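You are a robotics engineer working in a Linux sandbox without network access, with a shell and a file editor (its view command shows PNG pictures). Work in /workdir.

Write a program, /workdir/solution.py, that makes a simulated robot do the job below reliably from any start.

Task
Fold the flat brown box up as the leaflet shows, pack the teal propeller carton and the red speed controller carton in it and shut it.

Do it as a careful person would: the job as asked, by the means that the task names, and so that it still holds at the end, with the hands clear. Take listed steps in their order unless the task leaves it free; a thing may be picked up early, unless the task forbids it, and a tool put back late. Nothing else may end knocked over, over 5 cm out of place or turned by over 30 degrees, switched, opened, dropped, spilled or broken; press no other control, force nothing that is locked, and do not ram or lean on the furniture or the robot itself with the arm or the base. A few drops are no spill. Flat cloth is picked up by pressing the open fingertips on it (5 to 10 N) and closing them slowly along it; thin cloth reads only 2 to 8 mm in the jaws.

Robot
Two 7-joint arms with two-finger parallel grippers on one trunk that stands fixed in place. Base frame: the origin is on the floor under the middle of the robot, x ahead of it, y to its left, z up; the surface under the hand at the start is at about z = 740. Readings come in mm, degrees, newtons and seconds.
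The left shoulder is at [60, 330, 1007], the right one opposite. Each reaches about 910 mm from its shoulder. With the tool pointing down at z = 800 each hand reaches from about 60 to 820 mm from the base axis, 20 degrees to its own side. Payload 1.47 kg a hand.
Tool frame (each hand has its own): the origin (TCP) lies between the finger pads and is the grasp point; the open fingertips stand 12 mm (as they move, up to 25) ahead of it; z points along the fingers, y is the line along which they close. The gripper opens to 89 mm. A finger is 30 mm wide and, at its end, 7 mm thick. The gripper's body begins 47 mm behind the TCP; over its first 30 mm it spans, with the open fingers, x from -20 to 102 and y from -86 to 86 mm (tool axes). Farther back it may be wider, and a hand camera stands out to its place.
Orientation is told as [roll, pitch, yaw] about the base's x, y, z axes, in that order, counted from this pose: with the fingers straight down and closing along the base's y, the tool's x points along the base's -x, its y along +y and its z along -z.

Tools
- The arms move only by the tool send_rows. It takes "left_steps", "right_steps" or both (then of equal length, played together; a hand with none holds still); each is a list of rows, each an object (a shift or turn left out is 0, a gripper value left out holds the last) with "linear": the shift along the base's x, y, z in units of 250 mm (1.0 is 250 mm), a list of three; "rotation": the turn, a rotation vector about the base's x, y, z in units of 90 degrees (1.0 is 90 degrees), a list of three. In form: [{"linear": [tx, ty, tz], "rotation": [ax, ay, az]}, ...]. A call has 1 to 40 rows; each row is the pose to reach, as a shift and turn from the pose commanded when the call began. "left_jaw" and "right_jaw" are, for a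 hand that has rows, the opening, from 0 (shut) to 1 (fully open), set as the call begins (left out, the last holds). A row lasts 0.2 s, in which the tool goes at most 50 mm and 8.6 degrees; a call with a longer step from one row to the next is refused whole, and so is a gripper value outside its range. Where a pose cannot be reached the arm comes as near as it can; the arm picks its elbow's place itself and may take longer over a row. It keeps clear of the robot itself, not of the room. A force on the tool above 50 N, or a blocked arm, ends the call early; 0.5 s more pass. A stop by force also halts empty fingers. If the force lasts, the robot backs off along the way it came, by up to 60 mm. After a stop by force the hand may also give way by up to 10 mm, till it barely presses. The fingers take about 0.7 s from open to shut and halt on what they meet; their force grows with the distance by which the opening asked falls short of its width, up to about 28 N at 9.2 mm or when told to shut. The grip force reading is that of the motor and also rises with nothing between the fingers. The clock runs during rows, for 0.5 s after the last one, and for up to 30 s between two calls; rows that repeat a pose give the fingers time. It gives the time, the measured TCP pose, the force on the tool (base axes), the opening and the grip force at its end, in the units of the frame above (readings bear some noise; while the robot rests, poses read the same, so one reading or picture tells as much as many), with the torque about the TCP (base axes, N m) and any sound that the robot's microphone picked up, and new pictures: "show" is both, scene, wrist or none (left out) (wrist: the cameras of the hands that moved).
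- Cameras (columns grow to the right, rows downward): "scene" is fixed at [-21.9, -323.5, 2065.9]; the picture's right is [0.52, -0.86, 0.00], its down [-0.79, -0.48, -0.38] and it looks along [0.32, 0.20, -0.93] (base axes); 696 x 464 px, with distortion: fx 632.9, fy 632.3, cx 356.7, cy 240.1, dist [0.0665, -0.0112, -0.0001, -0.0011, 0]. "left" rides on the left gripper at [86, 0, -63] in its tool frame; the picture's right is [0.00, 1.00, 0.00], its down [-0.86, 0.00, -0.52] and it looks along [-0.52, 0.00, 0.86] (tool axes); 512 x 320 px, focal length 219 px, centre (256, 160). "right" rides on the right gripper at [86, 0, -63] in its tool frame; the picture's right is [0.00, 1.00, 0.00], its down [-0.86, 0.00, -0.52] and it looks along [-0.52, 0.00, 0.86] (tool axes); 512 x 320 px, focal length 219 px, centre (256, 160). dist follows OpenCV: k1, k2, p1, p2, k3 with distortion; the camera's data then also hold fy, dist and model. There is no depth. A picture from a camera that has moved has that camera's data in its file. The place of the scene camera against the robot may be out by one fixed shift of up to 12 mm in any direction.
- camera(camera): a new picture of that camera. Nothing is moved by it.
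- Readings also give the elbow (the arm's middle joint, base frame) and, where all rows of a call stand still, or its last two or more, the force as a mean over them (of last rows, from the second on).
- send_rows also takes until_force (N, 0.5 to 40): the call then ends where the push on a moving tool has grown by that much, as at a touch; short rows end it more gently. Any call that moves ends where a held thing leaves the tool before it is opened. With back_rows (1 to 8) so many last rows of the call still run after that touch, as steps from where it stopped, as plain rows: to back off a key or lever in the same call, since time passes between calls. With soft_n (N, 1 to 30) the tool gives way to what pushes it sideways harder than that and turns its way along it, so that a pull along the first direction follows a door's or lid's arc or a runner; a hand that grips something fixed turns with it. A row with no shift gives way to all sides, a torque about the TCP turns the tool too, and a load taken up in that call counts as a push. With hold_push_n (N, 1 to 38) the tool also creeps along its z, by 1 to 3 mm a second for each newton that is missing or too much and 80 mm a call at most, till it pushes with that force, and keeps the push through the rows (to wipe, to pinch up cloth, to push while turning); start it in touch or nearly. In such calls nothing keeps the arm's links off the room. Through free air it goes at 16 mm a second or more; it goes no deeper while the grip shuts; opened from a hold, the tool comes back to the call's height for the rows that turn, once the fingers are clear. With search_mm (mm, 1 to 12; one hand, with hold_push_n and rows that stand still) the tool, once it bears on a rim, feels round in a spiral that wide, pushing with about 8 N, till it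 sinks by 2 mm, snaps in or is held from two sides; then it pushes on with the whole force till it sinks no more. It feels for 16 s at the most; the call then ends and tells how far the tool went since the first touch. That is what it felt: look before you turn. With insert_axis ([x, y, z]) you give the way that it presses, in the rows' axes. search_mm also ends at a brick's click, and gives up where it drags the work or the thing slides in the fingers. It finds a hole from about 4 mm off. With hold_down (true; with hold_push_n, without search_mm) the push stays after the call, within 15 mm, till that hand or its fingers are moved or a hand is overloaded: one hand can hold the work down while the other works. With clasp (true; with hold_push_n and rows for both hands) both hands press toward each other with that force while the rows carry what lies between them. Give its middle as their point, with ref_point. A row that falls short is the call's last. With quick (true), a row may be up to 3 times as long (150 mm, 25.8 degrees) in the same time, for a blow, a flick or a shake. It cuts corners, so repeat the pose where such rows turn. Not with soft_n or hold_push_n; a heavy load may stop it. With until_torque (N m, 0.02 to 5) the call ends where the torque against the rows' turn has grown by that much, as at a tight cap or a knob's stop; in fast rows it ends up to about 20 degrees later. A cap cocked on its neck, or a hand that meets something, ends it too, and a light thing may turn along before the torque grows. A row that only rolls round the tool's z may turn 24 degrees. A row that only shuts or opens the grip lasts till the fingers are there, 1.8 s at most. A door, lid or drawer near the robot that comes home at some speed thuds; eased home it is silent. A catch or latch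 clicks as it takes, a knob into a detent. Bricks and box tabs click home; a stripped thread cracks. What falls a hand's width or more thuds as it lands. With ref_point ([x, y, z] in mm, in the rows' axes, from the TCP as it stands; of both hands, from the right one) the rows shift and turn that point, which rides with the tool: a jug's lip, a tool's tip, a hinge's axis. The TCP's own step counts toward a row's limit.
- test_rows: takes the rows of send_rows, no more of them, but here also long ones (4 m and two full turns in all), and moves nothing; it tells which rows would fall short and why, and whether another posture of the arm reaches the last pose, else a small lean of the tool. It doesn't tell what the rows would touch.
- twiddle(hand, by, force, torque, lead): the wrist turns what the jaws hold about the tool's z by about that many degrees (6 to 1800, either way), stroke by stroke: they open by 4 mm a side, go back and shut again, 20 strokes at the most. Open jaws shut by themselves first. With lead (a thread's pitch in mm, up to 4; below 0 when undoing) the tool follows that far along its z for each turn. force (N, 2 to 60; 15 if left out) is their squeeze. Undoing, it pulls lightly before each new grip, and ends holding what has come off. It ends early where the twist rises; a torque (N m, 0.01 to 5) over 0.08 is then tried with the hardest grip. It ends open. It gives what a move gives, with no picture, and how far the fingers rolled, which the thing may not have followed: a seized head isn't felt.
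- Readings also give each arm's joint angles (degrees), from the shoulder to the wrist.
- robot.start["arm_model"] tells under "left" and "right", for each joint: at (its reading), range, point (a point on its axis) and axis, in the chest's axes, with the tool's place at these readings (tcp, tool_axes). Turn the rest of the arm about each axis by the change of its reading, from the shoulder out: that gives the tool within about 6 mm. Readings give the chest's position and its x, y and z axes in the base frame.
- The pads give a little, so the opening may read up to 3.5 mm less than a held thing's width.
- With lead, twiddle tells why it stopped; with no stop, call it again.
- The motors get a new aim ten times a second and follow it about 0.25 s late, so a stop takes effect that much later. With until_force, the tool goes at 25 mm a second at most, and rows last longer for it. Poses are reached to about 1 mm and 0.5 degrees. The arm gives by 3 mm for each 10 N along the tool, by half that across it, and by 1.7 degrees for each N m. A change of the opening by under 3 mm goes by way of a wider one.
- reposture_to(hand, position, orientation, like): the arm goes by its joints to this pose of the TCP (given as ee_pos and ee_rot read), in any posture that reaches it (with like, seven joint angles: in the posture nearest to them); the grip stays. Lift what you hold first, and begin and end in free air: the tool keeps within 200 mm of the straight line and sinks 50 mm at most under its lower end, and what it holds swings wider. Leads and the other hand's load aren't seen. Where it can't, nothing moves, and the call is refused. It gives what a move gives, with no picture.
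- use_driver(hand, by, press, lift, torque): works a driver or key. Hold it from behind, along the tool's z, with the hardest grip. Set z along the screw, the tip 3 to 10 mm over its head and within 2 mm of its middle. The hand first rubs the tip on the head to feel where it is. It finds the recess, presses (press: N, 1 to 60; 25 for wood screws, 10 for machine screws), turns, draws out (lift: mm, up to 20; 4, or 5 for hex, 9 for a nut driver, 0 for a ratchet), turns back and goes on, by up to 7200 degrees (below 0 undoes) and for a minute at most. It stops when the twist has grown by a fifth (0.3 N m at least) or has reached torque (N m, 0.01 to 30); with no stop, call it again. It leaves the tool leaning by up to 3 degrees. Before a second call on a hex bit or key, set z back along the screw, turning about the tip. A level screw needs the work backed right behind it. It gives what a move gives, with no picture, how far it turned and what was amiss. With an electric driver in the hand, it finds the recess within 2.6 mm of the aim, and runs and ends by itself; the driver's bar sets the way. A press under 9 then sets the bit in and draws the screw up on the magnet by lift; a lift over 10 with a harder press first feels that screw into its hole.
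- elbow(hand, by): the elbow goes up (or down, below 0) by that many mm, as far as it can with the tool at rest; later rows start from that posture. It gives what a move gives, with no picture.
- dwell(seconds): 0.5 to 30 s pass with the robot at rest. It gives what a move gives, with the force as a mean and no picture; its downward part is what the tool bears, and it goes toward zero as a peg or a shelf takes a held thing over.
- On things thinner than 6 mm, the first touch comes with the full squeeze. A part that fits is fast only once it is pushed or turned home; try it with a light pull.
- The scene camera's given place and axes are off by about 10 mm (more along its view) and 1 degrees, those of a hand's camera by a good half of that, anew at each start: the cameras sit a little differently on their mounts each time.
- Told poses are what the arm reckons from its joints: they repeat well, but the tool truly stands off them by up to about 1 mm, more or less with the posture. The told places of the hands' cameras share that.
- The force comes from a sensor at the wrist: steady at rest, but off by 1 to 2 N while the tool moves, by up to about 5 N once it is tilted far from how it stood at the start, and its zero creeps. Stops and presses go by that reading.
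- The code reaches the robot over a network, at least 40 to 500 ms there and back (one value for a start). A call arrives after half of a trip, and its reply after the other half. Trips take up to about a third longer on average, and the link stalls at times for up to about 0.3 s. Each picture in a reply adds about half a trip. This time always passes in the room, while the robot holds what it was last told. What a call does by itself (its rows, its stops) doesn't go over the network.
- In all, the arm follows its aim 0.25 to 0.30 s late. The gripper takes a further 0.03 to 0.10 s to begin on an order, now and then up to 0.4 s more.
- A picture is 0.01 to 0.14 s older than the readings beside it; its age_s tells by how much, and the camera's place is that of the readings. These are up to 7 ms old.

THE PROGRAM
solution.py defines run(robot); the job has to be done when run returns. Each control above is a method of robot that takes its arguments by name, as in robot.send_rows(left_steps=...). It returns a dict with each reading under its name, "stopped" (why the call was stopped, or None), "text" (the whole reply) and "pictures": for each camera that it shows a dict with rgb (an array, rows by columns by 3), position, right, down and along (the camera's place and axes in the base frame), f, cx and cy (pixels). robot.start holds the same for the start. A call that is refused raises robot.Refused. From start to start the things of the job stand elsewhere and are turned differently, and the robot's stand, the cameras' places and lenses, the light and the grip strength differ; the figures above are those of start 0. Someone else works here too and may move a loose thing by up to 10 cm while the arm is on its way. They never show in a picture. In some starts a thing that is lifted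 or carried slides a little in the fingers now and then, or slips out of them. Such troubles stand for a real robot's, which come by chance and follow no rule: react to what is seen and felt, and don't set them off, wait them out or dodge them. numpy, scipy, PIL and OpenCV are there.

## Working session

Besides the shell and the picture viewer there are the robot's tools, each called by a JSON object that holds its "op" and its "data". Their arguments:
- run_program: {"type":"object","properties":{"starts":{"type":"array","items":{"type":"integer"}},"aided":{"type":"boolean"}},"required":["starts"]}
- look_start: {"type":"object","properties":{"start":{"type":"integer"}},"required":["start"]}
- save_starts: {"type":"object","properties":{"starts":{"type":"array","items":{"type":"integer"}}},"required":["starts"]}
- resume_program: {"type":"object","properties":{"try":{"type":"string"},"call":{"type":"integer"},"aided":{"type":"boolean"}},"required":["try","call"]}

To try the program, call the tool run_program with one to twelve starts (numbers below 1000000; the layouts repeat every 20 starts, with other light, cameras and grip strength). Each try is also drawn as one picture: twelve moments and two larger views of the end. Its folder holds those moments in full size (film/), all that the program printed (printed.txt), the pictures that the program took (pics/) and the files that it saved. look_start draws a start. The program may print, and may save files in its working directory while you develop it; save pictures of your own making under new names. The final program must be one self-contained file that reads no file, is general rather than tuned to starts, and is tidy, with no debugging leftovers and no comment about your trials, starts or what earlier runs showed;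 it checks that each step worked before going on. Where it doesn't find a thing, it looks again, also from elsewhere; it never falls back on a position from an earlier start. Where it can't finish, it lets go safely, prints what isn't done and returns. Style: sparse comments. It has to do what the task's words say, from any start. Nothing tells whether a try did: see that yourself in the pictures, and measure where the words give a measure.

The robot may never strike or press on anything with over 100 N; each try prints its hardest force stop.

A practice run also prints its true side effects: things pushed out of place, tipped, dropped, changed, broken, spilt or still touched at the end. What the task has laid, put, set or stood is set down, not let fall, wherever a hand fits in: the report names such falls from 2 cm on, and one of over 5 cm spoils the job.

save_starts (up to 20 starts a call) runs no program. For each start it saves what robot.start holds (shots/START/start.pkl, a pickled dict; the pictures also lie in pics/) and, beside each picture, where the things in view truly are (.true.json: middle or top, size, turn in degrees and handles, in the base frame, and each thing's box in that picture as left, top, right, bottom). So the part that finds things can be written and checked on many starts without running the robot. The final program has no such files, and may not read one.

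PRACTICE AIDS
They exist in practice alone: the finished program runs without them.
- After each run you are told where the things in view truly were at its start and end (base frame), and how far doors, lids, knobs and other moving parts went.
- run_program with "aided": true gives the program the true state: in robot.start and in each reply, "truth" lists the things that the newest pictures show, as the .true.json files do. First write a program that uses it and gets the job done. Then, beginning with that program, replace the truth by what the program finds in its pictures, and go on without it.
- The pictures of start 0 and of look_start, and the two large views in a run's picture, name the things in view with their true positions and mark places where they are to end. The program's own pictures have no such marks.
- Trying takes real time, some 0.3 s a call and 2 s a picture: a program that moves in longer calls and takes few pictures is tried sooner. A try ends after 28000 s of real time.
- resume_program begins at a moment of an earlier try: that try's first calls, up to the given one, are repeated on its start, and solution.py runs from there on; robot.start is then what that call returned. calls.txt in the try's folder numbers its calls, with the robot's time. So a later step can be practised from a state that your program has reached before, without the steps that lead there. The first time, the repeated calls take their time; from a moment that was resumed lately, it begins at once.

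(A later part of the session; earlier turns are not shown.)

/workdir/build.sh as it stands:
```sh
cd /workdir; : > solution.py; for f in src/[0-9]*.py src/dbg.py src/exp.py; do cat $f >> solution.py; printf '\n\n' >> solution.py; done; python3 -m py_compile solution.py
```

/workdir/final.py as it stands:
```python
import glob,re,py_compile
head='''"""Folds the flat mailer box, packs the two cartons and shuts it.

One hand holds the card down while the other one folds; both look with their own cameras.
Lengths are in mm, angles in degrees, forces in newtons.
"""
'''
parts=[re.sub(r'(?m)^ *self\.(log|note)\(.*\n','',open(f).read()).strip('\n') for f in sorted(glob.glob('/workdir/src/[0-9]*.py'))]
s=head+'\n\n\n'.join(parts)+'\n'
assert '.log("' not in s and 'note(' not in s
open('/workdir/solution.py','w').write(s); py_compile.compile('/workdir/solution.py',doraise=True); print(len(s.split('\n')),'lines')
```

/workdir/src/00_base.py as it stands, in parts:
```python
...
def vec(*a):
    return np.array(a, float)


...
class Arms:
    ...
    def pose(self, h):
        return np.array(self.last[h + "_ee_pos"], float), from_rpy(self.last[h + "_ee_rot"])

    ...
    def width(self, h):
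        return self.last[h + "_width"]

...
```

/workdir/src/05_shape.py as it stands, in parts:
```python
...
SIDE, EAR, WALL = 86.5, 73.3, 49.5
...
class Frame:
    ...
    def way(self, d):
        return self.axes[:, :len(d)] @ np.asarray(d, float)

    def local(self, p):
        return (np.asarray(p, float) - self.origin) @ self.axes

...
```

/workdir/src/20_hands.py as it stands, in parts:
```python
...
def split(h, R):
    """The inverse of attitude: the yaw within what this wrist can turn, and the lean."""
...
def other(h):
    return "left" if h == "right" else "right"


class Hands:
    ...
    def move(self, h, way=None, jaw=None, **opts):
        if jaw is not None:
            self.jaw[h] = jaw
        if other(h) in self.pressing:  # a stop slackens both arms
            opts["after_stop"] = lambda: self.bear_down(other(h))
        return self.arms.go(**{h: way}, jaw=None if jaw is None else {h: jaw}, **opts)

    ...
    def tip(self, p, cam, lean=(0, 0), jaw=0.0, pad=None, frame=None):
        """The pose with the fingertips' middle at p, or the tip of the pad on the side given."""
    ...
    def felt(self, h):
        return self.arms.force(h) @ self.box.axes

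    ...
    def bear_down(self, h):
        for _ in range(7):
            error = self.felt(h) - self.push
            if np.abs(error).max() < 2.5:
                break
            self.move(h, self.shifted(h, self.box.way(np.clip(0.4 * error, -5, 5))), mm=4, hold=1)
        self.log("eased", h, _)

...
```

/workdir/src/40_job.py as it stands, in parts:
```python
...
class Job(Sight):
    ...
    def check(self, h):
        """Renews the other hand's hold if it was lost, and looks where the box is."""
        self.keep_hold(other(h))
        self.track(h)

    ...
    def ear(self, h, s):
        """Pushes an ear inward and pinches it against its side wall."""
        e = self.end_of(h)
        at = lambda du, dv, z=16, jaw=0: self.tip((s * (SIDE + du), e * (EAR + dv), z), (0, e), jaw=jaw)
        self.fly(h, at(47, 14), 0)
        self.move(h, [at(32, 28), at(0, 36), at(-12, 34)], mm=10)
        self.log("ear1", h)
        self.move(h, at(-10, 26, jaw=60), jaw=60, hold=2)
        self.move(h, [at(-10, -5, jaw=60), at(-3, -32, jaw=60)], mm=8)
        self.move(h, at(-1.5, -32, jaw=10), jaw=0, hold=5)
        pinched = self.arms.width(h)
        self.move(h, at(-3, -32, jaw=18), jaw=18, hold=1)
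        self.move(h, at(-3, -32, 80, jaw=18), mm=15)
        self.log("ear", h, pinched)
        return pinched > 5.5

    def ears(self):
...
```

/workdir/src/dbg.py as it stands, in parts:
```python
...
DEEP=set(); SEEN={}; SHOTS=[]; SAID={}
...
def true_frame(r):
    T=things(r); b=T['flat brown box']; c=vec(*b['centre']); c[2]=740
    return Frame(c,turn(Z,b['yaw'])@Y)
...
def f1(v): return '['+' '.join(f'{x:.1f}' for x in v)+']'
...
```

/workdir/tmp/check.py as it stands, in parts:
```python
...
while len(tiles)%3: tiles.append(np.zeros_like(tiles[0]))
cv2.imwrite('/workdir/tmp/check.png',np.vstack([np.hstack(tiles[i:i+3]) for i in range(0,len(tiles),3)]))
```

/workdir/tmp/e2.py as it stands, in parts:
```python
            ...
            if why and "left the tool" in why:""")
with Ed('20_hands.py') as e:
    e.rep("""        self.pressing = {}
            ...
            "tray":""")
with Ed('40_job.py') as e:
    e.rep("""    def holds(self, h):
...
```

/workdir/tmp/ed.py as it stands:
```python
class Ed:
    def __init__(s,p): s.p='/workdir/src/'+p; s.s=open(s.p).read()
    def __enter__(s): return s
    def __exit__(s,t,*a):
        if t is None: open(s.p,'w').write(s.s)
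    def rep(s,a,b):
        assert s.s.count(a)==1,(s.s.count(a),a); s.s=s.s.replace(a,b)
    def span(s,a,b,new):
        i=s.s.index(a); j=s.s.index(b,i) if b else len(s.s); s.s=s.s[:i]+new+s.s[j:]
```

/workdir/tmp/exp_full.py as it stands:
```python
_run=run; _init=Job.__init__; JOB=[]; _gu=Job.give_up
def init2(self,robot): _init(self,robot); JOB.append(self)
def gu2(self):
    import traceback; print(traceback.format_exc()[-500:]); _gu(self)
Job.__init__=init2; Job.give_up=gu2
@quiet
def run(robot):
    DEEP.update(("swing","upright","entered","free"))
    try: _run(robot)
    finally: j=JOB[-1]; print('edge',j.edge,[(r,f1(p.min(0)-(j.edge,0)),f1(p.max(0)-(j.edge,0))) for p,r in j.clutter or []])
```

{"op": "run_program", "data": {"starts": [220,221], "aided": true}}

```text
start 220: the program ran to its end; ended at 1122 s after 793 calls; force stops 0; side effects: none; picture: runs/094_start220/film.png
truly, at the start (base frame, mm): flat brown box middle [351.0, 137.0, 741.0], turned 180.0 degrees; teal propeller carton middle [636.0, -337.0, 750.0], turned -108.0 degrees; flat brown box inside top [351.0, 136.0, 743.0], turned 180.0 degrees; red speed controller carton middle [369.0, -232.0, 750.0], turned 106.0 degrees; flat brown box left side middle [462.0, 136.0, 741.0], turned to 0.0 degrees (shut 90.0, open 0.0); flat brown box left front ear middle [463.0, 239.0, 741.0], turned to -0.0 degrees (shut 90.0, open 0.0); flat brown box front wall middle [352.0, 239.0, 741.0], turned to -0.0 degrees (shut 90.0, open 0.0); flat brown box wall top middle [352.0, 266.0, 741.0], turned to -0.0 degrees (shut 90.0, open 0.0); flat brown box inner wall middle [352.0, 294.0, 741.0], turned to 0.0 degrees (shut 90.0, open 0.0); flat brown box left back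 ear middle [461.0, 36.0, 741.0], turned to 0.0 degrees (shut 90.0, open 0.0); flat brown box back wall middle [350.0, 36.0, 741.0], turned to -0.0 degrees (shut 90.0, open 0.0); box leaflet middle [673.0, 35.0, 873.0], turned -91.0 degrees; flat brown box right side middle [240.0, 138.0, 741.0], turned to -0.0 degrees (shut 90.0, open 0.0); flat brown box right front ear middle [241.0, 241.0, 741.0], turned to -0.0 degrees (shut 90.0, open 0.0); flat brown box right back ear middle [239.0, 38.0, 741.0], turned to 0.0 degrees (shut 90.0, open 0.0); flat brown box left lid wing middle [450.0, -64.0, 741.0], turned to 0.0 degrees (shut 90.0, open 0.0)
truly, at the end (base frame, mm): flat brown box middle [384.0, 174.0, 741.0], turned 179.0 degrees; flat brown box inside top [384.0, 172.0, 743.0], turned 179.0 degrees; flat brown box back wall middle [383.0, 96.0, 766.0], turned to 87.4 degrees (shut 90.0, open 0.0); flat brown box right back ear middle [324.0, 101.0, 766.0], turned to 89.5 degrees (shut 90.0, open 0.0); flat brown box left back ear middle [443.0, 100.0, 766.0], turned to 89.4 degrees (shut 90.0, open 0.0); flat brown box lid middle [384.0, 167.0, 791.0], turned to 92.0 degrees (shut 90.0, open 0.0); flat brown box right lid wing middle [301.0, 171.0, 773.0], turned to 88.0 degrees (shut 90.0, open 0.0); flat brown box left lid wing middle [465.0, 169.0, 773.0], turned to 92.5 degrees (shut 90.0, open 0.0); flat brown box right side middle [297.0, 175.0, 766.0], turned to 89.1 degrees (shut 90.0, open 0.0); flat brown box left side middle [471.0, 173.0, 766.0], turned to 89.1 degrees (shut 90.0, open 0.0); flat brown box wall top middle [385.0, 247.0, 791.0], turned to 77.7 degrees (shut 90.0, open 0.0); flat brown box left front ear middle [442.0, 247.0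, 766.0], turned to 89.6 degrees (shut 90.0, open 0.0); flat brown box front wall middle [385.0, 251.0, 766.0], turned to 89.6 degrees (shut 90.0, open 0.0); flat brown box inner wall middle [385.0, 244.0, 768.0], turned to 101.3 degrees (shut 90.0, open 0.0); flat brown box lid flap middle [385.0, 239.0, 772.0], turned to 87.6 degrees (shut 90.0, open 0.0); flat brown box right front ear middle [327.0, 248.0, 766.0], turned to 89.6 degrees (shut 90.0, open 0.0)
truly, parts that move: flat brown box left side turns from 90 (shut) to 0 (open) degrees: 0 at the start, 0 to 160.2 on the way, 89.1 at the end; flat brown box left front ear turns from 90 (shut) to 0 (open) degrees: -0 at the start, -75.4 to 172 on the way, 89.6 at the end; flat brown box front wall turns from 90 (shut) to 0 (open) degrees: -0 at the start, -0.1 to 91.9 on the way, 89.6 at the end; flat brown box wall top turns from 90 (shut) to 0 (open) degrees: -0 at the start, -0 to 80.5 on the way, 77.7 at the end; flat brown box inner wall turns from 90 (shut) to 0 (open) degrees: 0 at the start, 0 to 122.6 on the way, 101.3 at the end; flat brown box left back ear turns from 90 (shut) to 0 (open) degrees: 0 at the start, -75.4 to 172 on the way, 89.4 at the end; flat brown box back wall turns from 90 (shut) to 0 (open) degrees: -0 at the start, -0 to 90.6 on the way, 87.4 at the end; flat brown box right side turns from 90 (shut) to 0 (open) degrees: -0 at the start, -0 to 160.4 on the way, 89.1 at the end

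start 221: the program ran to its end; ended at 861 s after 543 calls; force stops 0; side effects: none; picture: runs/094_start221/film.png
truly, at the start (base frame, mm): flat brown box middle [425.0, 166.0, 741.0], turned -159.0 degrees; teal propeller carton middle [442.0, -257.0, 750.0], turned 1.0 degrees; flat brown box inside top [426.0, 165.0, 743.0], turned -159.0 degrees; red speed controller carton middle [346.0, -147.0, 750.0], turned 86.0 degrees; flat brown box right side middle [321.0, 127.0, 741.0], turned to 0.0 degrees (shut 90.0, open 0.0); flat brown box right back ear middle [357.0, 33.0, 741.0], turned to 0.0 degrees (shut 90.0, open 0.0); flat brown box right front ear middle [286.0, 223.0, 741.0], turned to -0.0 degrees (shut 90.0, open 0.0); flat brown box back wall middle [461.0, 72.0, 741.0], turned to -0.0 degrees (shut 90.0, open 0.0); flat brown box front wall middle [390.0, 261.0, 741.0], turned to -0.0 degrees (shut 90.0, open 0.0); flat brown box right lid wing middle [401.0, -57.0, 741.0], turned to 0.0 degrees (shut 90.0, open 0.0); flat brown box lid flap middle [527.0, -104.0, 741.0], turned to 0.0 degrees (shut 90.0, open 0.0); flat brown box wall top middle [380.0, 287.0, 741.0], turned to -0.0 degrees (shut 90.0, open 0.0); flat brown box inner wall middle [371.0, 313.0, 741.0], turned to 0.0 degrees (shut 90.0, open 0.0); flat brown box left side middle [530.0, 205.0, 741.0], turned to 0.0 degrees (shut 90.0, open 0.0); flat brown box lid middle [495.0, -18.0, 741.0], turned to 0.0 degrees (shut 90.0, open 0.0); flat brown box left back ear middle [565.0, 111.0, 741.0], turned to 0.0 degrees (shut 90.0, open 0.0)
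truly, at the end (base frame, mm): flat brown box middle [434.0, 228.0, 741.0], turned -180.0 degrees; flat brown box inside top [434.0, 227.0, 743.0], turned -180.0 degrees; flat brown box back wall middle [434.0, 151.0, 766.0], turned to 87.4 degrees (shut 90.0, open 0.0); flat brown box right back ear middle [375.0, 155.0, 766.0], turned to 89.5 degrees (shut 90.0, open 0.0); flat brown box left back ear middle [494.0, 155.0, 766.0], turned to 89.4 degrees (shut 90.0, open 0.0); flat brown box wall top middle [434.0, 302.0, 791.0], turned to 77.8 degrees (shut 90.0, open 0.0); flat brown box lid middle [434.0, 221.0, 791.0], turned to 92.0 degrees (shut 90.0, open 0.0); flat brown box front wall middle [434.0, 305.0, 766.0], turned to 89.6 degrees (shut 90.0, open 0.0); flat brown box lid flap middle [434.0, 294.0, 772.0], turned to 87.6 degrees (shut 90.0, open 0.0); flat brown box inner wall middle [434.0, 298.0, 768.0], turned to 101.1 degrees (shut 90.0, open 0.0); flat brown box left front ear middle [492.0, 302.0, 766.0], turned to 89.6 degrees (shut 90.0, open 0.0); flat brown box right lid wing middle [352.0, 224.0, 773.0], turned to 89.2 degrees (shut 90.0, open 0.0); flat brown box left lid wing middle [516.0, 225.0, 773.0], turned to 92.5 degrees (shut 90.0, open 0.0); flat brown box right front ear middle [377.0, 302.0, 766.0], turned to 89.6 degrees (shut 90.0, open 0.0); flat brown box right side middle [347.0, 228.0, 766.0], turned to 89.1 degrees (shut 90.0, open 0.0); flat brown box left side middle [521.0, 229.0, 766.0], turned to 89.1 degrees (shut 90.0, open 0.0)
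truly, parts that move: flat brown box right side turns from 90 (shut) to 0 (open) degrees: 0 at the start, -0.1 to 160.4 on the way, 89.1 at the end; flat brown box right back ear turns from 90 (shut) to 0 (open) degrees: 0 at the start, -76.2 to 172.1 on the way, 89.5 at the end; flat brown box right front ear turns from 90 (shut) to 0 (open) degrees: -0 at the start, -76.3 to 172.1 on the way, 89.6 at the end; flat brown box back wall turns from 90 (shut) to 0 (open) degrees: -0 at the start, -0 to 90.6 on the way, 87.4 at the end; flat brown box front wall turns from 90 (shut) to 0 (open) degrees: -0 at the start, -0.2 to 91.7 on the way, 89.6 at the end; flat brown box right lid wing turns from 90 (shut) to 0 (open) degrees: 0 at the start, 0 to 170.5 on the way, 89.2 at the end; flat brown box lid flap turns from 90 (shut) to 0 (open) degrees: 0 at the start, -0.6 to 134.2 on the way, 87.6 at the end; flat brown box wall top turns from 90 (shut) to 0 (open) degrees: -0 at the start, -0 to 80.6 on the way, 77.8 at the end
```

```bash
cd /workdir && grep -n " ear \| over \|fallen\|gripped\| down \|carried r\|!\|Stopped\|folded\|square" runs/094_start220/log.txt | cut -c1-150 | head -70; python3 - <<'E'
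import re
for d in ('093_start220','093_start221','093_start227','092_start211','092_start214'):
    L=[l.split() for l in open(f'/workdir/runs/{d}/calls.txt') if re.match(r'\d',l)]
    print(d,len(L),[ ' '.join(l) for l in L if len(l)>4][:5])
E
```

```text
12:66s gripped r 49.1  [21.5 364.1 3.4] F [0.1 0.3 0.0]  box [0.1 -0.2] 1 
13:69s down r 49.1 0.9 stopped [43.3 406.7 3.7] F [-0.5 0.4 0.9]  box [0.1 -0.2] 1 
16:82s square l 29.6 33.8 -0.5  [10.3 60.1 248.7] F [-0.0 -0.5 -0.1]  box [0.6 -0.2] 1 
20:96s square l -0.9 35.6 -1.1  [-19.5 58.5 248.8] F [0.1 -0.2 -0.2]  box [0.1 -1.1] 0 
24:123s square l -0.3 -1.2 0.0  [14.7 61.1 248.6] F [-0.1 -0.1 -0.6]  box [-0.3 -0.2] 0 
56:290s ear l 9.8  [83.3 -41.6 80.5] F [0.3 -0.1 -0.3] sL=84 efL=94 H [3.3 -0.7 27.9] [-0.2 30.2 24.3] box [-0.3 -0.8] 0 
59:307s ear l 9.8  [-84.2 -41.6 80.5] F [0.0 0.3 0.0] sR=84 efR=93 H [2.4 -0.3 27.7] [-1.0 30.8 24.3] box [-1.0 -0.4] 0 
67:348s ear r 9.4  [83.0 42.1 79.8] F [-0.0 -0.2 0.2] sL=85 ebL=94 H [-1.1 0.8 31.5] [0.2 -29.0 24.3] box [1.2 -0.3] 0 
70:368s ear r 9.8  [-83.4 41.9 80.0] F [-0.1 0.0 0.7] sR=83 ebR=94 H [-1.3 0.5 31.6] [0.2 -28.8 24.3] box [0.2 -0.0] 0 
153:690s gripped r 39.4  [259.1 504.0 3.4] F [0.5 0.1 1.4]  box [0.5 -1.4] 0 
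154:  ! 697s put_in ['heard: thud'] 
155:704s carried r 0.0  [32.3 10.6 70.7] F [-0.0 -0.3 0.9] bw=11 box [0.5 -1.4] 0 
166:fallen 55 teal [96.5 308.3 10.0] tilt 7 top 26 mis 0.53 err [-3.3 -1.8 -0.0] 0 20.0 -31.0
167:770s gripped r 39.4  [96.1 307.9 2.5] F [0.1 -0.3 0.7]  box [0.5 -2.7] 0 
168:782s down r 39.4 3.9 stopped [261.3 501.6 2.1] F [0.4 -0.3 2.0]  box [0.5 -2.7] 0 
169:784s down r 39.4 3.6 stopped [261.2 501.7 1.8] F [0.2 -0.2 1.5]  box [0.5 -2.7] 0 
182:840s gripped r 39.4  [258.1 505.2 3.3] F [-0.3 0.1 1.0]  box [0.5 -2.6] 0 
183:856s carried r 39.4  [32.4 8.7 73.1] F [-0.2 0.0 0.8]  box [0.5 -2.6] 0 
184:861s down r 39.4 0.3 stopped [31.1 8.6 6.3] F [0.0 0.0 1.4]  box [0.5 -2.6] 0 
197:906s gripped r 49.5  [13.8 445.8 3.5] F [-0.1 0.2 0.8]  box [0.4 -2.7] 0 
201:923s carried r 0.0  [-35.0 -0.1 69.8] F [0.4 -0.3 1.1]  box [0.4 -2.7] 0 
219:fallen 71 red [-1.7 329.7 9.5] tilt 21 top 28 mis 0.94 err [-4.0 -3.2 -0.5] 0 20.0 125.0
236:1034s gripped r 49.1  [-2.1 329.3 2.8] F [0.3 0.1 1.5]  box [0.8 -2.4] 0 
238:1044s carried r 49.1  [-34.5 0.0 73.0] F [0.0 0.1 1.2]  box [0.8 -2.4] 0 
239:1048s down r 49.1 -0.8 stopped [-34.3 -0.1 5.2] F [-0.1 0.4 1.5]  box [0.8 -2.4] 0 
247:1093s over r  [-0.6 50.7 83.0] F [-0.2 0.1 3.9] lid=51 H [-1.2 -1.3 27.8] [0.7 -90.8 72.2] box [0.7 -1.9] 0 
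255:The box is folded, packed and shut.
093_start220 547 []
093_start221 539 []
093_start227 560 []
092_start211 556 []
092_start214 545 []
```

```bash
cd /workdir && python3 - <<'E'
import re,glob,os
for d in ('093_start220','093_start221','094_start221','093_start227','092_start211','092_start214','092_start212'):
    L=[l.split() for l in open(f'/workdir/runs/{d}/calls.txt') if re.match(r'\d',l)]
    P=sorted((int(os.path.basename(f).split('_')[0]),os.path.basename(f).split('_')[1][0]) for f in glob.glob(f'runs/{d}/pics/*.png'))[3:]
    cams=[(int(l[0]),float(l[1])) for l in L if l[3]=='camera']
    if len(P)!=len(cams): print('n',len(P),len(cams))
    out=[f"{p[1]}{b[0]-a[0]}" for a,b,p in zip(cams,cams[1:],P[1:])]
    print(d,' '.join(out[18:]))
E
grep -n "see " runs/094_start221/log.txt | awk '{print $3,$4,$5}' | tail -42 | tr '\n' ';'
```

```text
093_start220 l4 l3 l4 l3 l16 l13 l26 l8 l11 r14 r10 r3 r16 l13 l12 l3 l13 r29 r9 r13 r11 r12 r13 r17 r7 r17 r14 r7 r20 r3 r15 r13 r20 r4 r11 r21
093_start221 l9 l4 l3 l4 l3 l16 l13 l19 l8 l11 r14 r11 r3 r15 l18 l13 l3 l14 r31 r8 r14 r11 r12 r13 r19 r7 r17 r9 r5 r18 r3 r9 r6 r18 r4 r10 r21
094_start221 l9 l4 l3 l4 l3 l17 l13 l19 l8 s8 l4 s8 r7 r11 r3 s8 r4 s8 l7 l13 l3 l13 r29 r9 r14 s5 s2 r6 r13 r14 r19 r7 r17 r9 r5 r18 r3 r9 r6 r18 r4 r11 s4 s2 s6 s7 r6
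093_start227 r4 r3 r4 l9 l4 l3 l4 l3 l16 l13 l20 l8 l11 r14 r12 r3 r11 l14 l12 l3 l14 r31 r9 r14 r12 r13 r13 r18 r7 r18 r8 r6 r17 r3 r10 r5 r17 r4 r12 r21
092_start211 r4 r3 r4 l10 l4 l3 l4 l3 l16 l13 l20 l8 l11 r14 r11 r3 r11 l14 l13 l3 l14 r28 r8 r14 r11 r13 r13 r18 r8 r17 r9 r5 r18 r3 r10 r6 r17 r4 r11 r21
092_start214 r11 r4 r3 r4 l8 l4 l3 l4 l3 l13 l14 l32 l8 l11 r14 r11 r3 r11 r11 r14 l35 l9 l14 l12 l14 l13 l19 l8 r18 r8 r6 r17 r3 r7 r6 r16 l4 l11 l25
092_start212 l8 l4 l3 l4 l3 l16 l13 l26 l8 l11 r14 r11 r3 r11 l14 l12 l3 l13 r31 r8 r14 r11 r12 r13 r19 r8 r17 r12 r10 r8 r22 r3 r8 r6 r16 r4 r11 r22
10 r flat;11 l flat;12 l flat;13 l flat;14 l flat;18 r flat;18 r flat;22 l flat;22 l flat;23 l flat;24 l flat;25 l flat;26 l one;27 l sides;28 l sides;29 r sides;30 r sides;31 r sides;32 r sides;33 l ears;34 l ears;35 l ears;36 l ears;37 r tray;38 r tray;39 r tray;40 r open;41 r lid;42 r lid;43 r one;44 r wings;45 r open;46 r open;47 r open;48 r open;49 r open;50 r open;51 r open;52 r open;53 r packed;54 r packed;55 r shut;
```

```bash
cd /workdir && python3 - <<'E'
import re,glob,os
d='093_start221'
L=[l.split() for l in open(f'/workdir/runs/{d}/calls.txt') if re.match(r'\d',l)]
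cams=[int(l[0]) for l in L if l[3]=='camera']
k=[i for i in range(len(cams)-2) if cams[i+1]-cams[i]==15 and cams[i+2]-cams[i+1]==18][0]
print(' '.join(f"{b[0]}:{b[3][0]}{float(b[1])-float(a[1]):.1f}" for a,b in zip(L,L[1:]) if cams[k]<=int(b[0])<=cams[k+2]))
k-=5
print(' '.join(f"{b[0]}:{b[3][0]}{float(b[1])-float(a[1]):.1f}" for a,b in zip(L,L[1:]) if cams[k]<=int(b[0])<=cams[k+2]))
E
cat > solution.py <<'E'
def run(robot):
    s=robot.start
    print(s['text'][:900])
    for k in ('left_ee_pos','left_wrist_force','left_width','right_ee_pos','right_wrist_force','right_width'): print(k,s[k])
    for c in ('scene','left','right'): robot.camera(camera=c)
E
```

```text
241:c0.1 242:s3.8 243:s2.4 244:s1.2 245:s2.3 246:s1.1 247:s1.2 248:s1.3 249:s1.2 250:s1.0 251:s1.6 252:s2.5 253:s1.2 254:s2.7 255:d1.0 256:c0.1 257:s3.2 258:s1.6 259:s2.5 260:s1.2 261:s2.3 262:s1.1 263:s1.2 264:s1.3 265:s1.0 266:s1.0 267:s1.1 268:s1.7 269:s1.5 270:s2.0 271:s0.8 272:s3.3 273:d1.1 274:c0.0
194:c0.2 195:s2.8 196:s5.4 197:s1.2 198:s3.3 199:s1.1 200:s1.8 201:d1.1 202:c0.1 203:s3.6 204:s3.2 205:s1.3 206:s2.2 207:s1.8 208:s1.1 209:s1.6 210:s1.1 211:s1.6 212:d1.1 213:c0.0
```

{"op": "resume_program", "data": {"try": "093_start221", "call": 246, "aided": true}}

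```text
start 221: the program ran to its end; ended at 383 s after 3 calls; force stops 1, the hardest at 50 N; side effects: spares box is still touched; spares box left side is still touched; spares box left back ear is still touched; picture: runs/095_start221/film.png
truly, at the start (base frame, mm): flat brown box middle [425.0, 166.0, 741.0], turned -159.0 degrees; teal propeller carton middle [442.0, -257.0, 750.0], turned 1.0 degrees; flat brown box inside top [426.0, 165.0, 743.0], turned -159.0 degrees; red speed controller carton middle [346.0, -147.0, 750.0], turned 86.0 degrees; flat brown box right side middle [321.0, 127.0, 741.0], turned to 0.0 degrees (shut 90.0, open 0.0); flat brown box right back ear middle [357.0, 33.0, 741.0], turned to 0.0 degrees (shut 90.0, open 0.0); flat brown box right front ear middle [286.0, 223.0, 741.0], turned to -0.0 degrees (shut 90.0, open 0.0); flat brown box back wall middle [461.0, 72.0, 741.0], turned to -0.0 degrees (shut 90.0, open 0.0); flat brown box front wall middle [390.0, 261.0, 741.0], turned to -0.0 degrees (shut 90.0, open 0.0); flat brown box right lid wing middle [401.0, -57.0, 741.0], turned to 0.0 degrees (shut 90.0, open 0.0); flat brown box lid flap middle [527.0, -104.0, 741.0], turned to 0.0 degrees (shut 90.0, open 0.0); flat brown box wall top middle [380.0, 287.0, 741.0], turned to -0.0 degrees (shut 90.0, open 0.0); flat brown box inner wall middle [371.0, 313.0, 741.0], turned to 0.0 degrees (shut 90.0, open 0.0); flat brown box left side middle [530.0, 205.0, 741.0], turned to 0.0 degrees (shut 90.0, open 0.0); flat brown box lid middle [495.0, -18.0, 741.0], turned to 0.0 degrees (shut 90.0, open 0.0); flat brown box left back ear middle [565.0, 111.0, 741.0], turned to 0.0 degrees (shut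 90.0, open 0.0)
truly, at the end (base frame, mm): flat brown box middle [433.0, 230.0, 741.0], turned 179.0 degrees; teal propeller carton middle [442.0, -257.0, 750.0], turned 1.0 degrees; flat brown box inside top [433.0, 228.0, 743.0], turned 179.0 degrees; red speed controller carton middle [551.0, -217.0, 750.0], turned 84.0 degrees; flat brown box left back ear middle [515.0, 182.0, 766.0], turned to 172.0 degrees (shut 90.0, open 0.0); flat brown box left side middle [519.0, 228.0, 766.0], turned to 89.7 degrees (shut 90.0, open 0.0); flat brown box left front ear middle [491.0, 300.0, 766.0], turned to 93.4 degrees (shut 90.0, open 0.0); flat brown box right front ear middle [373.0, 302.0, 769.0], turned to 94.0 degrees (shut 90.0, open 0.0); flat brown box front wall middle [435.0, 331.0, 742.0], turned to 0.1 degrees (shut 90.0, open 0.0); flat brown box right side middle [343.0, 231.0, 766.0], turned to 83.0 degrees (shut 90.0, open 0.0); flat brown box wall top middle [435.0, 359.0, 742.0], turned to -0.0 degrees (shut 90.0, open 0.0); flat brown box back wall middle [431.0, 129.0, 741.0], turned to 0.0 degrees (shut 90.0, open 0.0); flat brown box inner wall middle [436.0, 386.0, 742.0], turned to -0.0 degrees (shut 90.0, open 0.0); flat brown box right back ear middle [325.0, 136.0, 764.0], turned to -36.6 degrees (shut 90.0, open 0.0); flat brown box left lid wing middle [530.0, 28.0, 742.0], turned to 0.0 degrees (shut 90.0, open 0.0); flat brown box lid middle [429.0, 33.0, 742.0], turned to 0.0 degrees (shut 90.0, open 0.0)
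truly, parts that move: flat brown box right side turns from 90 (shut) to 0 (open) degrees: 0 at the start, 0 to 160.6 on the way, 83 at the end; flat brown box right back ear turns from 90 (shut) to 0 (open) degrees: 0 at the start, -76.6 to 0.1 on the way, -36.6 at the end; flat brown box right front ear turns from 90 (shut) to 0 (open) degrees: -0 at the start, -76.6 to 172.1 on the way, 94 at the end; flat brown box back wall turns from 90 (shut) to 0 (open) degrees: -0 at the start, -0 to 0.2 on the way, 0 at the end; flat brown box front wall turns from 90 (shut) to 0 (open) degrees: -0 at the start, -0 to 0.1 on the way, 0.1 at the end; flat brown box right lid wing turns from 90 (shut) to 0 (open) degrees: 0 at the start, 0 to 0 on the way, 0 at the end; flat brown box lid flap turns from 90 (shut) to 0 (open) degrees: 0 at the start, -0.1 to 0 on the way, -0 at the end; flat brown box wall top turns from 90 (shut) to 0 (open) degrees: -0 at the start, -0 to -0 on the way, -0 at the end
t: 383.1
left_ee_pos: [431.8, 258.6, 765.5]
left_ee_rot: [31.2, 0.6, 179.3]
left_wrist_force: [-0.7, -0.8, 2.3]
left_mean force: [-2.02, -0.43, 34.21]
left_wrist_torque: [0.0, -0.05, 0.04]
left_width: 0.0
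left_gripper_force: 0.2
left_joint angles: [13.3, 11.4, -14.6, 143.9, 57.5, 41.6, -51.7]
left_elbow: [168.0, 318.0, 1284.0]
right_ee_pos: [515.6, 186.4, 780.5]
right_ee_rot: [0.3, -0.2, 89.6]
right_wrist_force: [0.3, -0.2, -0.5]
right_mean force: [-1.07, 0.57, -0.13]
right_wrist_torque: [-0.06, 0.02, 0.05]
right_width: 9.5
right_gripper_force: 27.3
right_joint angles: [43.8, 57.5, 8.3, 61.1, -7.6, 61.9, 142.2]
right_elbow: [253.1, -134.1, 1121.1]
right joints allow a turn about the tool's z of: [40.0, -330.0]
chest position: [-0.0, 0.2, 1007.0]
chest axes: [[1.0, 0.0, 0.0001], [0.0, 1.0, 0.0], [-0.0001, 0.0, 1.0]]
stops so far: 1, the hardest at 50 N
stopped in row 3 (left hand): the fo
left_ee_pos [431.8, 258.6, 765.5]
left_wrist_force [-0.7, -0.8, 2.3]
left_width 0.0
right_ee_pos [515.6, 186.4, 780.5]
right_wrist_force [0.3, -0.2, -0.5]
right_width 9.5
```

```bash
cd /workdir && cp src/exp.py tmp/exp_full.py && cat > src/exp.py <<'E'
@quiet
def run(robot):
    j=Job(robot); j.stage='sides'; j.clutter=[]; j.edge=270
    j.box=true_frame(robot.camera(camera='right'))
    h='right'; e=1; s=1
    F=j.felt('left'); print('F',f1(F), f1(j.box.local(j.arms.pose(h)[0])))
    p,R=j.arms.pose('left'); j.arms.cmd['left']=(p+j.box.way(-F/3.3*vec(0.5,0.5,1)),R)
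    j.pressing={'left':(p+5*Z,R)}; j.push=vec(0,0,39); j.bear_down('left')
    at = lambda du, dv, z=16, jaw=0: j.tip((s * (SIDE + du), e * (EAR + dv), z), (0, e), jaw=jaw)
    res={}
    for k in range(8):
        for name in ('shut','3','5','two'):
            j.bear_down('left')
            if name=='two':
                w=j.move(h, at(-1.5, -32, jaw=14), jaw=14, hold=2); w=j.move(h, at(-1.5, -32, jaw=10), jaw=3, hold=2) or w
            else: w=j.move(h, at(-1.5, -32, jaw=10), jaw=0 if name=='shut' else float(name), hold=5)
            res.setdefault(name,[]).append((int(bool(w)),round(j.arms.width(h),1)))
            j.move(h, at(-3, -32, jaw=60), jaw=60, hold=3)
    for n,r in res.items(): print('RES',n,r)
E
bash build.sh
```

```text
(no output)
```

{"op": "resume_program", "data": {"try": "093_start221", "call": 245, "aided": true}}

```text
start 221: the program ran to its end; ended at 496 s after 74 calls; force stops 0; side effects: spares box is still touched; spares box left back ear is still touched; picture: runs/096_start221/film.png
truly, at the start (base frame, mm): flat brown box middle [425.0, 166.0, 741.0], turned -159.0 degrees; teal propeller carton middle [442.0, -257.0, 750.0], turned 1.0 degrees; flat brown box inside top [426.0, 165.0, 743.0], turned -159.0 degrees; red speed controller carton middle [346.0, -147.0, 750.0], turned 86.0 degrees; flat brown box right side middle [321.0, 127.0, 741.0], turned to 0.0 degrees (shut 90.0, open 0.0); flat brown box right back ear middle [357.0, 33.0, 741.0], turned to 0.0 degrees (shut 90.0, open 0.0); flat brown box right front ear middle [286.0, 223.0, 741.0], turned to -0.0 degrees (shut 90.0, open 0.0); flat brown box back wall middle [461.0, 72.0, 741.0], turned to -0.0 degrees (shut 90.0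, open 0.0); flat brown box front wall middle [390.0, 261.0, 741.0], turned to -0.0 degrees (shut 90.0, open 0.0); flat brown box right lid wing middle [401.0, -57.0, 741.0], turned to 0.0 degrees (shut 90.0, open 0.0); flat brown box lid flap middle [527.0, -104.0, 741.0], turned to 0.0 degrees (shut 90.0, open 0.0); flat brown box wall top middle [380.0, 287.0, 741.0], turned to -0.0 degrees (shut 90.0, open 0.0); flat brown box inner wall middle [371.0, 313.0, 741.0], turned to 0.0 degrees (shut 90.0, open 0.0); flat brown box left side middle [530.0, 205.0, 741.0], turned to 0.0 degrees (shut 90.0, open 0.0); flat brown box lid middle [495.0, -18.0, 741.0], turned to 0.0 degrees (shut 90.0, open 0.0); flat brown box left back ear middle [565.0, 111.0, 741.0], turned to 0.0 degrees (shut 90.0, open 0.0)
truly, at the end (base frame, mm): flat brown box middle [433.0, 229.0, 741.0], turned 180.0 degrees; teal propeller carton middle [442.0, -257.0, 750.0], turned 1.0 degrees; flat brown box inside top [433.0, 228.0, 743.0], turned 180.0 degrees; red speed controller carton middle [551.0, -217.0, 750.0], turned 84.0 degrees; flat brown box left back ear middle [506.0, 178.0, 767.0], turned to 143.0 degrees (shut 90.0, open 0.0); flat brown box left side middle [522.0, 229.0, 766.0], turned to 84.5 degrees (shut 90.0, open 0.0); flat brown box right front ear middle [373.0, 301.0, 769.0], turned to 93.9 degrees (shut 90.0, open 0.0); flat brown box left front ear middle [493.0, 301.0, 769.0], turned to 93.3 degrees (shut 90.0, open 0.0); flat brown box front wall middle [434.0, 331.0, 742.0], turned to 0.1 degrees (shut 90.0, open 0.0); flat brown box right side middle [344.0, 230.0, 766.0], turned to 82.9 degrees (shut 90.0, open 0.0); flat brown box wall top middle [434.0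, 359.0, 742.0], turned to -0.0 degrees (shut 90.0, open 0.0); flat brown box back wall middle [433.0, 128.0, 741.0], turned to 0.1 degrees (shut 90.0, open 0.0); flat brown box inner wall middle [434.0, 386.0, 742.0], turned to -0.0 degrees (shut 90.0, open 0.0); flat brown box right back ear middle [327.0, 134.0, 764.0], turned to -36.5 degrees (shut 90.0, open 0.0); flat brown box left lid wing middle [534.0, 29.0, 742.0], turned to -0.0 degrees (shut 90.0, open 0.0); flat brown box lid middle [433.0, 32.0, 742.0], turned to -0.1 degrees (shut 90.0, open 0.0)
truly, parts that move: flat brown box right side turns from 90 (shut) to 0 (open) degrees: 0 at the start, 0 to 160.6 on the way, 82.9 at the end; flat brown box right back ear turns from 90 (shut) to 0 (open) degrees: 0 at the start, -76.6 to 0.1 on the way, -36.5 at the end; flat brown box right front ear turns from 90 (shut) to 0 (open) degrees: -0 at the start, -76.6 to 172.1 on the way, 93.9 at the end; flat brown box back wall turns from 90 (shut) to 0 (open) degrees: -0 at the start, -0 to 0.2 on the way, 0.1 at the end; flat brown box front wall turns from 90 (shut) to 0 (open) degrees: -0 at the start, -0 to 0.1 on the way, 0.1 at the end; flat brown box right lid wing turns from 90 (shut) to 0 (open) degrees: 0 at the start, 0 to 0 on the way, 0 at the end; flat brown box lid flap turns from 90 (shut) to 0 (open) degrees: 0 at the start, -0.1 to 0 on the way, -0 at the end; flat brown box wall top turns from 90 (shut) to 0 (open) degrees: -0 at the start, -0 to -0 on the way, -0 at the end
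```

```bash
cd /workdir && grep "^RES\|^F\|Error\|Trace" runs/096_start221/log.txt; grep "!" runs/096_start221/log.txt | cut -c1-140 | head -5
```

```text
F [-2.2 0.9 32.0] [82.4 41.7 37.4]
RES shut [(0, 9.5), (0, 9.5), (0, 9.5), (0, 9.2), (0, 9.5), (0, 9.2), (0, 9.5), (0, 9.5)]
RES 3 [(0, 9.5), (0, 9.5), (0, 9.5), (0, 9.5), (0, 9.5), (0, 9.5), (0, 9.2), (0, 9.5)]
RES 5 [(0, 9.5), (0, 9.5), (0, 9.5), (0, 9.5), (0, 9.5), (0, 9.5), (0, 9.5), (0, 9.5)]
RES two [(0, 9.5), (0, 9.5), (0, 9.5), (0, 9.5), (0, 9.5), (0, 9.5), (0, 9.5), (0, 9.5)]
```

```bash
cd /workdir && python3 - <<'E'
import sys
sys.path.insert(0,'/workdir/tmp')
from ed import Ed
with Ed('20_hands.py') as e:
    e.rep('''            opts["after_stop"] = lambda: self.bear_down(other(h))
''','''            opts.setdefault("after_stop", lambda: self.bear_down(other(h)))
''')
with Ed('40_job.py') as e:
    e.rep('''        self.move(h, at(-1.5, -32, jaw=10), jaw=0, hold=5)
''','''        stopped = self.move(h, at(-1.5, -32, jaw=10), jaw=0, hold=5, after_stop=None)  # a long pinch sets the ear too far
''')
    e.rep('''        self.log("ear", h, pinched)
        return pinched > 5.5
''','''        if stopped:
            self.bear_down(other(h))
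        self.log("ear", h, pinched)
        return 5.5 < pinched < 13
''')
E
grep -h " ear [lr] " runs/*/log.txt | awk '{print $4}' | sort -n | uniq -c | tr '\n' ';'
cat > src/exp.py <<'E'
@quiet
def run(robot):
    DEEP.add('ear')
    j=Job(robot); j.stage='sides'; j.clutter=[]; j.edge=270; j.held_at=-16
    j.box=true_frame(robot.camera(camera='right'))
    h='right'; e=1; s=1
    p,R=j.arms.pose('left')
    j.pressing={'left':(p+3*Z,R)}; j.push=vec(0,0,31)
    at = lambda du, dv, z=16, jaw=0: j.tip((s * (SIDE + du), e * (EAR + dv), z), (0, e), jaw=jaw)
    j.log('ear',h)
    j.move(h, at(-3, -32, jaw=18), jaw=18, hold=1); j.log('ear',h)
    j.move(h, at(-3, -32, 80, jaw=18), mm=15); j.log('ear',h)
    j.bear_down('left'); j.log('ear',h)
    j.check(h); print(j.ear(h,-1))
    j.check(h); print(j.ear(h,-1))
E
bash build.sh
```

```text
      4 0.0;      1 9.0;     13 9.1;     32 9.2;      6 9.3;     12 9.4;     25 9.5;     76 9.6;     45 9.7;     17 9.8;      2 9.9;      2 10.0;      2 10.1;
```

{"op": "resume_program", "data": {"try": "093_start221", "call": 246, "aided": true}}

```text
start 221: the program ran to its end; ended at 430 s after 36 calls; force stops 1, the hardest at 50 N; side effects: spares box is still touched; picture: runs/097_start221/film.png
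truly, at the start (base frame, mm): flat brown box middle [425.0, 166.0, 741.0], turned -159.0 degrees; teal propeller carton middle [442.0, -257.0, 750.0], turned 1.0 degrees; flat brown box inside top [426.0, 165.0, 743.0], turned -159.0 degrees; red speed controller carton middle [346.0, -147.0, 750.0], turned 86.0 degrees; flat brown box right side middle [321.0, 127.0, 741.0], turned to 0.0 degrees (shut 90.0, open 0.0); flat brown box right back ear middle [357.0, 33.0, 741.0], turned to 0.0 degrees (shut 90.0, open 0.0); flat brown box right front ear middle [286.0, 223.0, 741.0], turned to -0.0 degrees (shut 90.0, open 0.0); flat brown box back wall middle [461.0, 72.0, 741.0], turned to -0.0 degrees (shut 90.0, open 0.0); flat brown box front wall middle [390.0, 261.0, 741.0], turned to -0.0 degrees (shut 90.0, open 0.0); flat brown box right lid wing middle [401.0, -57.0, 741.0], turned to 0.0 degrees (shut 90.0, open 0.0); flat brown box lid flap middle [527.0, -104.0, 741.0], turned to 0.0 degrees (shut 90.0, open 0.0); flat brown box wall top middle [380.0, 287.0, 741.0], turned to -0.0 degrees (shut 90.0, open 0.0); flat brown box inner wall middle [371.0, 313.0, 741.0], turned to 0.0 degrees (shut 90.0, open 0.0); flat brown box left side middle [530.0, 205.0, 741.0], turned to 0.0 degrees (shut 90.0, open 0.0); flat brown box lid middle [495.0, -18.0, 741.0], turned to 0.0 degrees (shut 90.0, open 0.0); flat brown box left back ear middle [565.0, 111.0, 741.0], turned to 0.0 degrees (shut 90.0, open 0.0)
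truly, at the end (base frame, mm): flat brown box middle [434.0, 230.0, 741.0], turned 179.0 degrees; teal propeller carton middle [442.0, -257.0, 750.0], turned 1.0 degrees; flat brown box inside top [434.0, 229.0, 743.0], turned 179.0 degrees; red speed controller carton middle [551.0, -217.0, 750.0], turned 84.0 degrees; flat brown box right front ear middle [375.0, 303.0, 769.0], turned to 93.9 degrees (shut 90.0, open 0.0); flat brown box left front ear middle [495.0, 301.0, 769.0], turned to 93.4 degrees (shut 90.0, open 0.0); flat brown box front wall middle [436.0, 332.0, 742.0], turned to 0.1 degrees (shut 90.0, open 0.0); flat brown box right back ear middle [370.0, 162.0, 769.0], turned to 98.7 degrees (shut 90.0, open 0.0); flat brown box right side middle [345.0, 232.0, 766.0], turned to 84.2 degrees (shut 90.0, open 0.0); flat brown box left side middle [522.0, 229.0, 766.0], turned to 84.5 degrees (shut 90.0, open 0.0); flat brown box wall top middle [436.0, 359.0, 742.0], turned to -0.0 degrees (shut 90.0, open 0.0); flat brown box left back ear middle [494.0, 158.0, 768.0], turned to 93.5 degrees (shut 90.0, open 0.0); flat brown box inner wall middle [437.0, 387.0, 742.0], turned to -0.0 degrees (shut 90.0, open 0.0); flat brown box back wall middle [432.0, 129.0, 741.0], turned to 0.1 degrees (shut 90.0, open 0.0); flat brown box right lid wing middle [329.0, 32.0, 742.0], turned to 0.0 degrees (shut 90.0, open 0.0); flat brown box lid middle [430.0, 33.0, 742.0], turned to -0.0 degrees (shut 90.0, open 0.0)
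truly, parts that move: flat brown box right side turns from 90 (shut) to 0 (open) degrees: 0 at the start, 0 to 90.4 on the way, 84.2 at the end; flat brown box right back ear turns from 90 (shut) to 0 (open) degrees: 0 at the start, -36.6 to 172.1 on the way, 98.7 at the end; flat brown box right front ear turns from 90 (shut) to 0 (open) degrees: -0 at the start, -0 to 94 on the way, 93.9 at the end; flat brown box back wall turns from 90 (shut) to 0 (open) degrees: -0 at the start, -0 to 0.1 on the way, 0.1 at the end; flat brown box front wall turns from 90 (shut) to 0 (open) degrees: -0 at the start, -0 to 0.1 on the way, 0.1 at the end; flat brown box right lid wing turns from 90 (shut) to 0 (open) degrees: 0 at the start, 0 to 0 on the way, 0 at the end; flat brown box lid flap turns from 90 (shut) to 0 (open) degrees: 0 at the start, 0 to 0 on the way, -0 at the end; flat brown box wall top turns from 90 (shut) to 0 (open) degrees: -0 at the start, -0 to -0 on the way, -0 at the end
```

```bash
cd /workdir && cut -c1-190 runs/097_start221/log.txt
```

```text
383s ear r stopped [83.2 42.1 15.5] F [0.3 0.2 -0.5] sL=90 sR=83 efL=93 efR=94 ebL=172 ebR=-37 H [-0.7 0.8 2.3] [-1.7 -28.6 25.5] box [0.0 0.0] 0 
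385s ear r  [83.8 40.7 15.6] F [-0.1 0.0 0.0] sL=84 ebL=166 H [-1.9 -0.7 4.9] [-1.2 -29.2 25.3] box [0.0 0.0] 0 
387s ear r  [82.8 40.8 79.3] F [-0.2 0.3 -0.6] ebL=94 H [-1.5 -1.1 4.8] [-1.0 -29.5 25.3] box [1.0 -0.0] 0 
392s eased l 5  [-0.6 -17.3 2.4] F [-2.4 0.0 30.7]  box [1.0 -0.0] 0 
392s ear r  [82.9 40.7 79.9] F [-0.1 0.3 0.0]  H [-2.4 0.0 30.7] [-1.2 -30.1 23.4] box [1.0 -0.0] 0 
   see 0 r sides [434.5 234.1 -2.0] 13.2 [6.4 4.9] err [-2.5 -4.1 -0.9]
403s ear1 r  [-75.4 106.5 15.9] F [-0.1 1.8 0.3] sR=90 ebR=54 H [-1.5 1.0 29.9] [-3.1 -26.1 23.4] box [-0.3 4.1] 1 
412s ear r 10.1  [-83.9 41.1 78.9] F [-0.3 0.4 0.0] sR=84 ebR=95 H [-1.2 0.7 29.3] [-3.1 -26.2 23.4] box [-0.3 4.1] 1 
True
   see 1 r sides [434.5 233.7 -2.1] 12.4 [5.1 4.8] err [-2.4 -3.8 -1.0]
422s ear1 r  [-74.9 107.3 15.4] F [-0.2 0.1 -0.1]  H [-1.2 -0.6 29.2] [-3.2 -26.6 23.4] box [-0.4 3.7] 1 
430s ear r 10.4  [-84.1 40.9 79.5] F [-0.4 0.4 -0.3] ebR=99 H [-1.3 -0.6 29.5] [-3.2 -26.5 23.4] box [-0.4 3.7] 1 
True
{'run': 619, 'stand_by': 627}{}
```

```bash
cd /workdir && cp tmp/exp_full.py src/exp.py && python3 final.py && diff old/solution_092.py solution.py; cp src/*.py old/src_ctx11/
```

```text
1532 lines
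168c168
< FRONT, ROLL, FRONT_END = -76.5, -129.0, -178.0
---
> ROLL, FRONT_END = -129.0, -178.0
605c605
<             opts["after_stop"] = lambda: self.bear_down(other(h))
---
>             opts.setdefault("after_stop", lambda: self.bear_down(other(h)))
1199c1199
<         self.move(h, at(-1.5, -32, jaw=10), jaw=0, hold=5)
---
>         stopped = self.move(h, at(-1.5, -32, jaw=10), jaw=0, hold=5, after_stop=None)  # a long pinch sets the ear too far
1203c1203,1205
<         return pinched > 5.5
---
>         if stopped:
>             self.bear_down(other(h))
>         return 5.5 < pinched < 13
```

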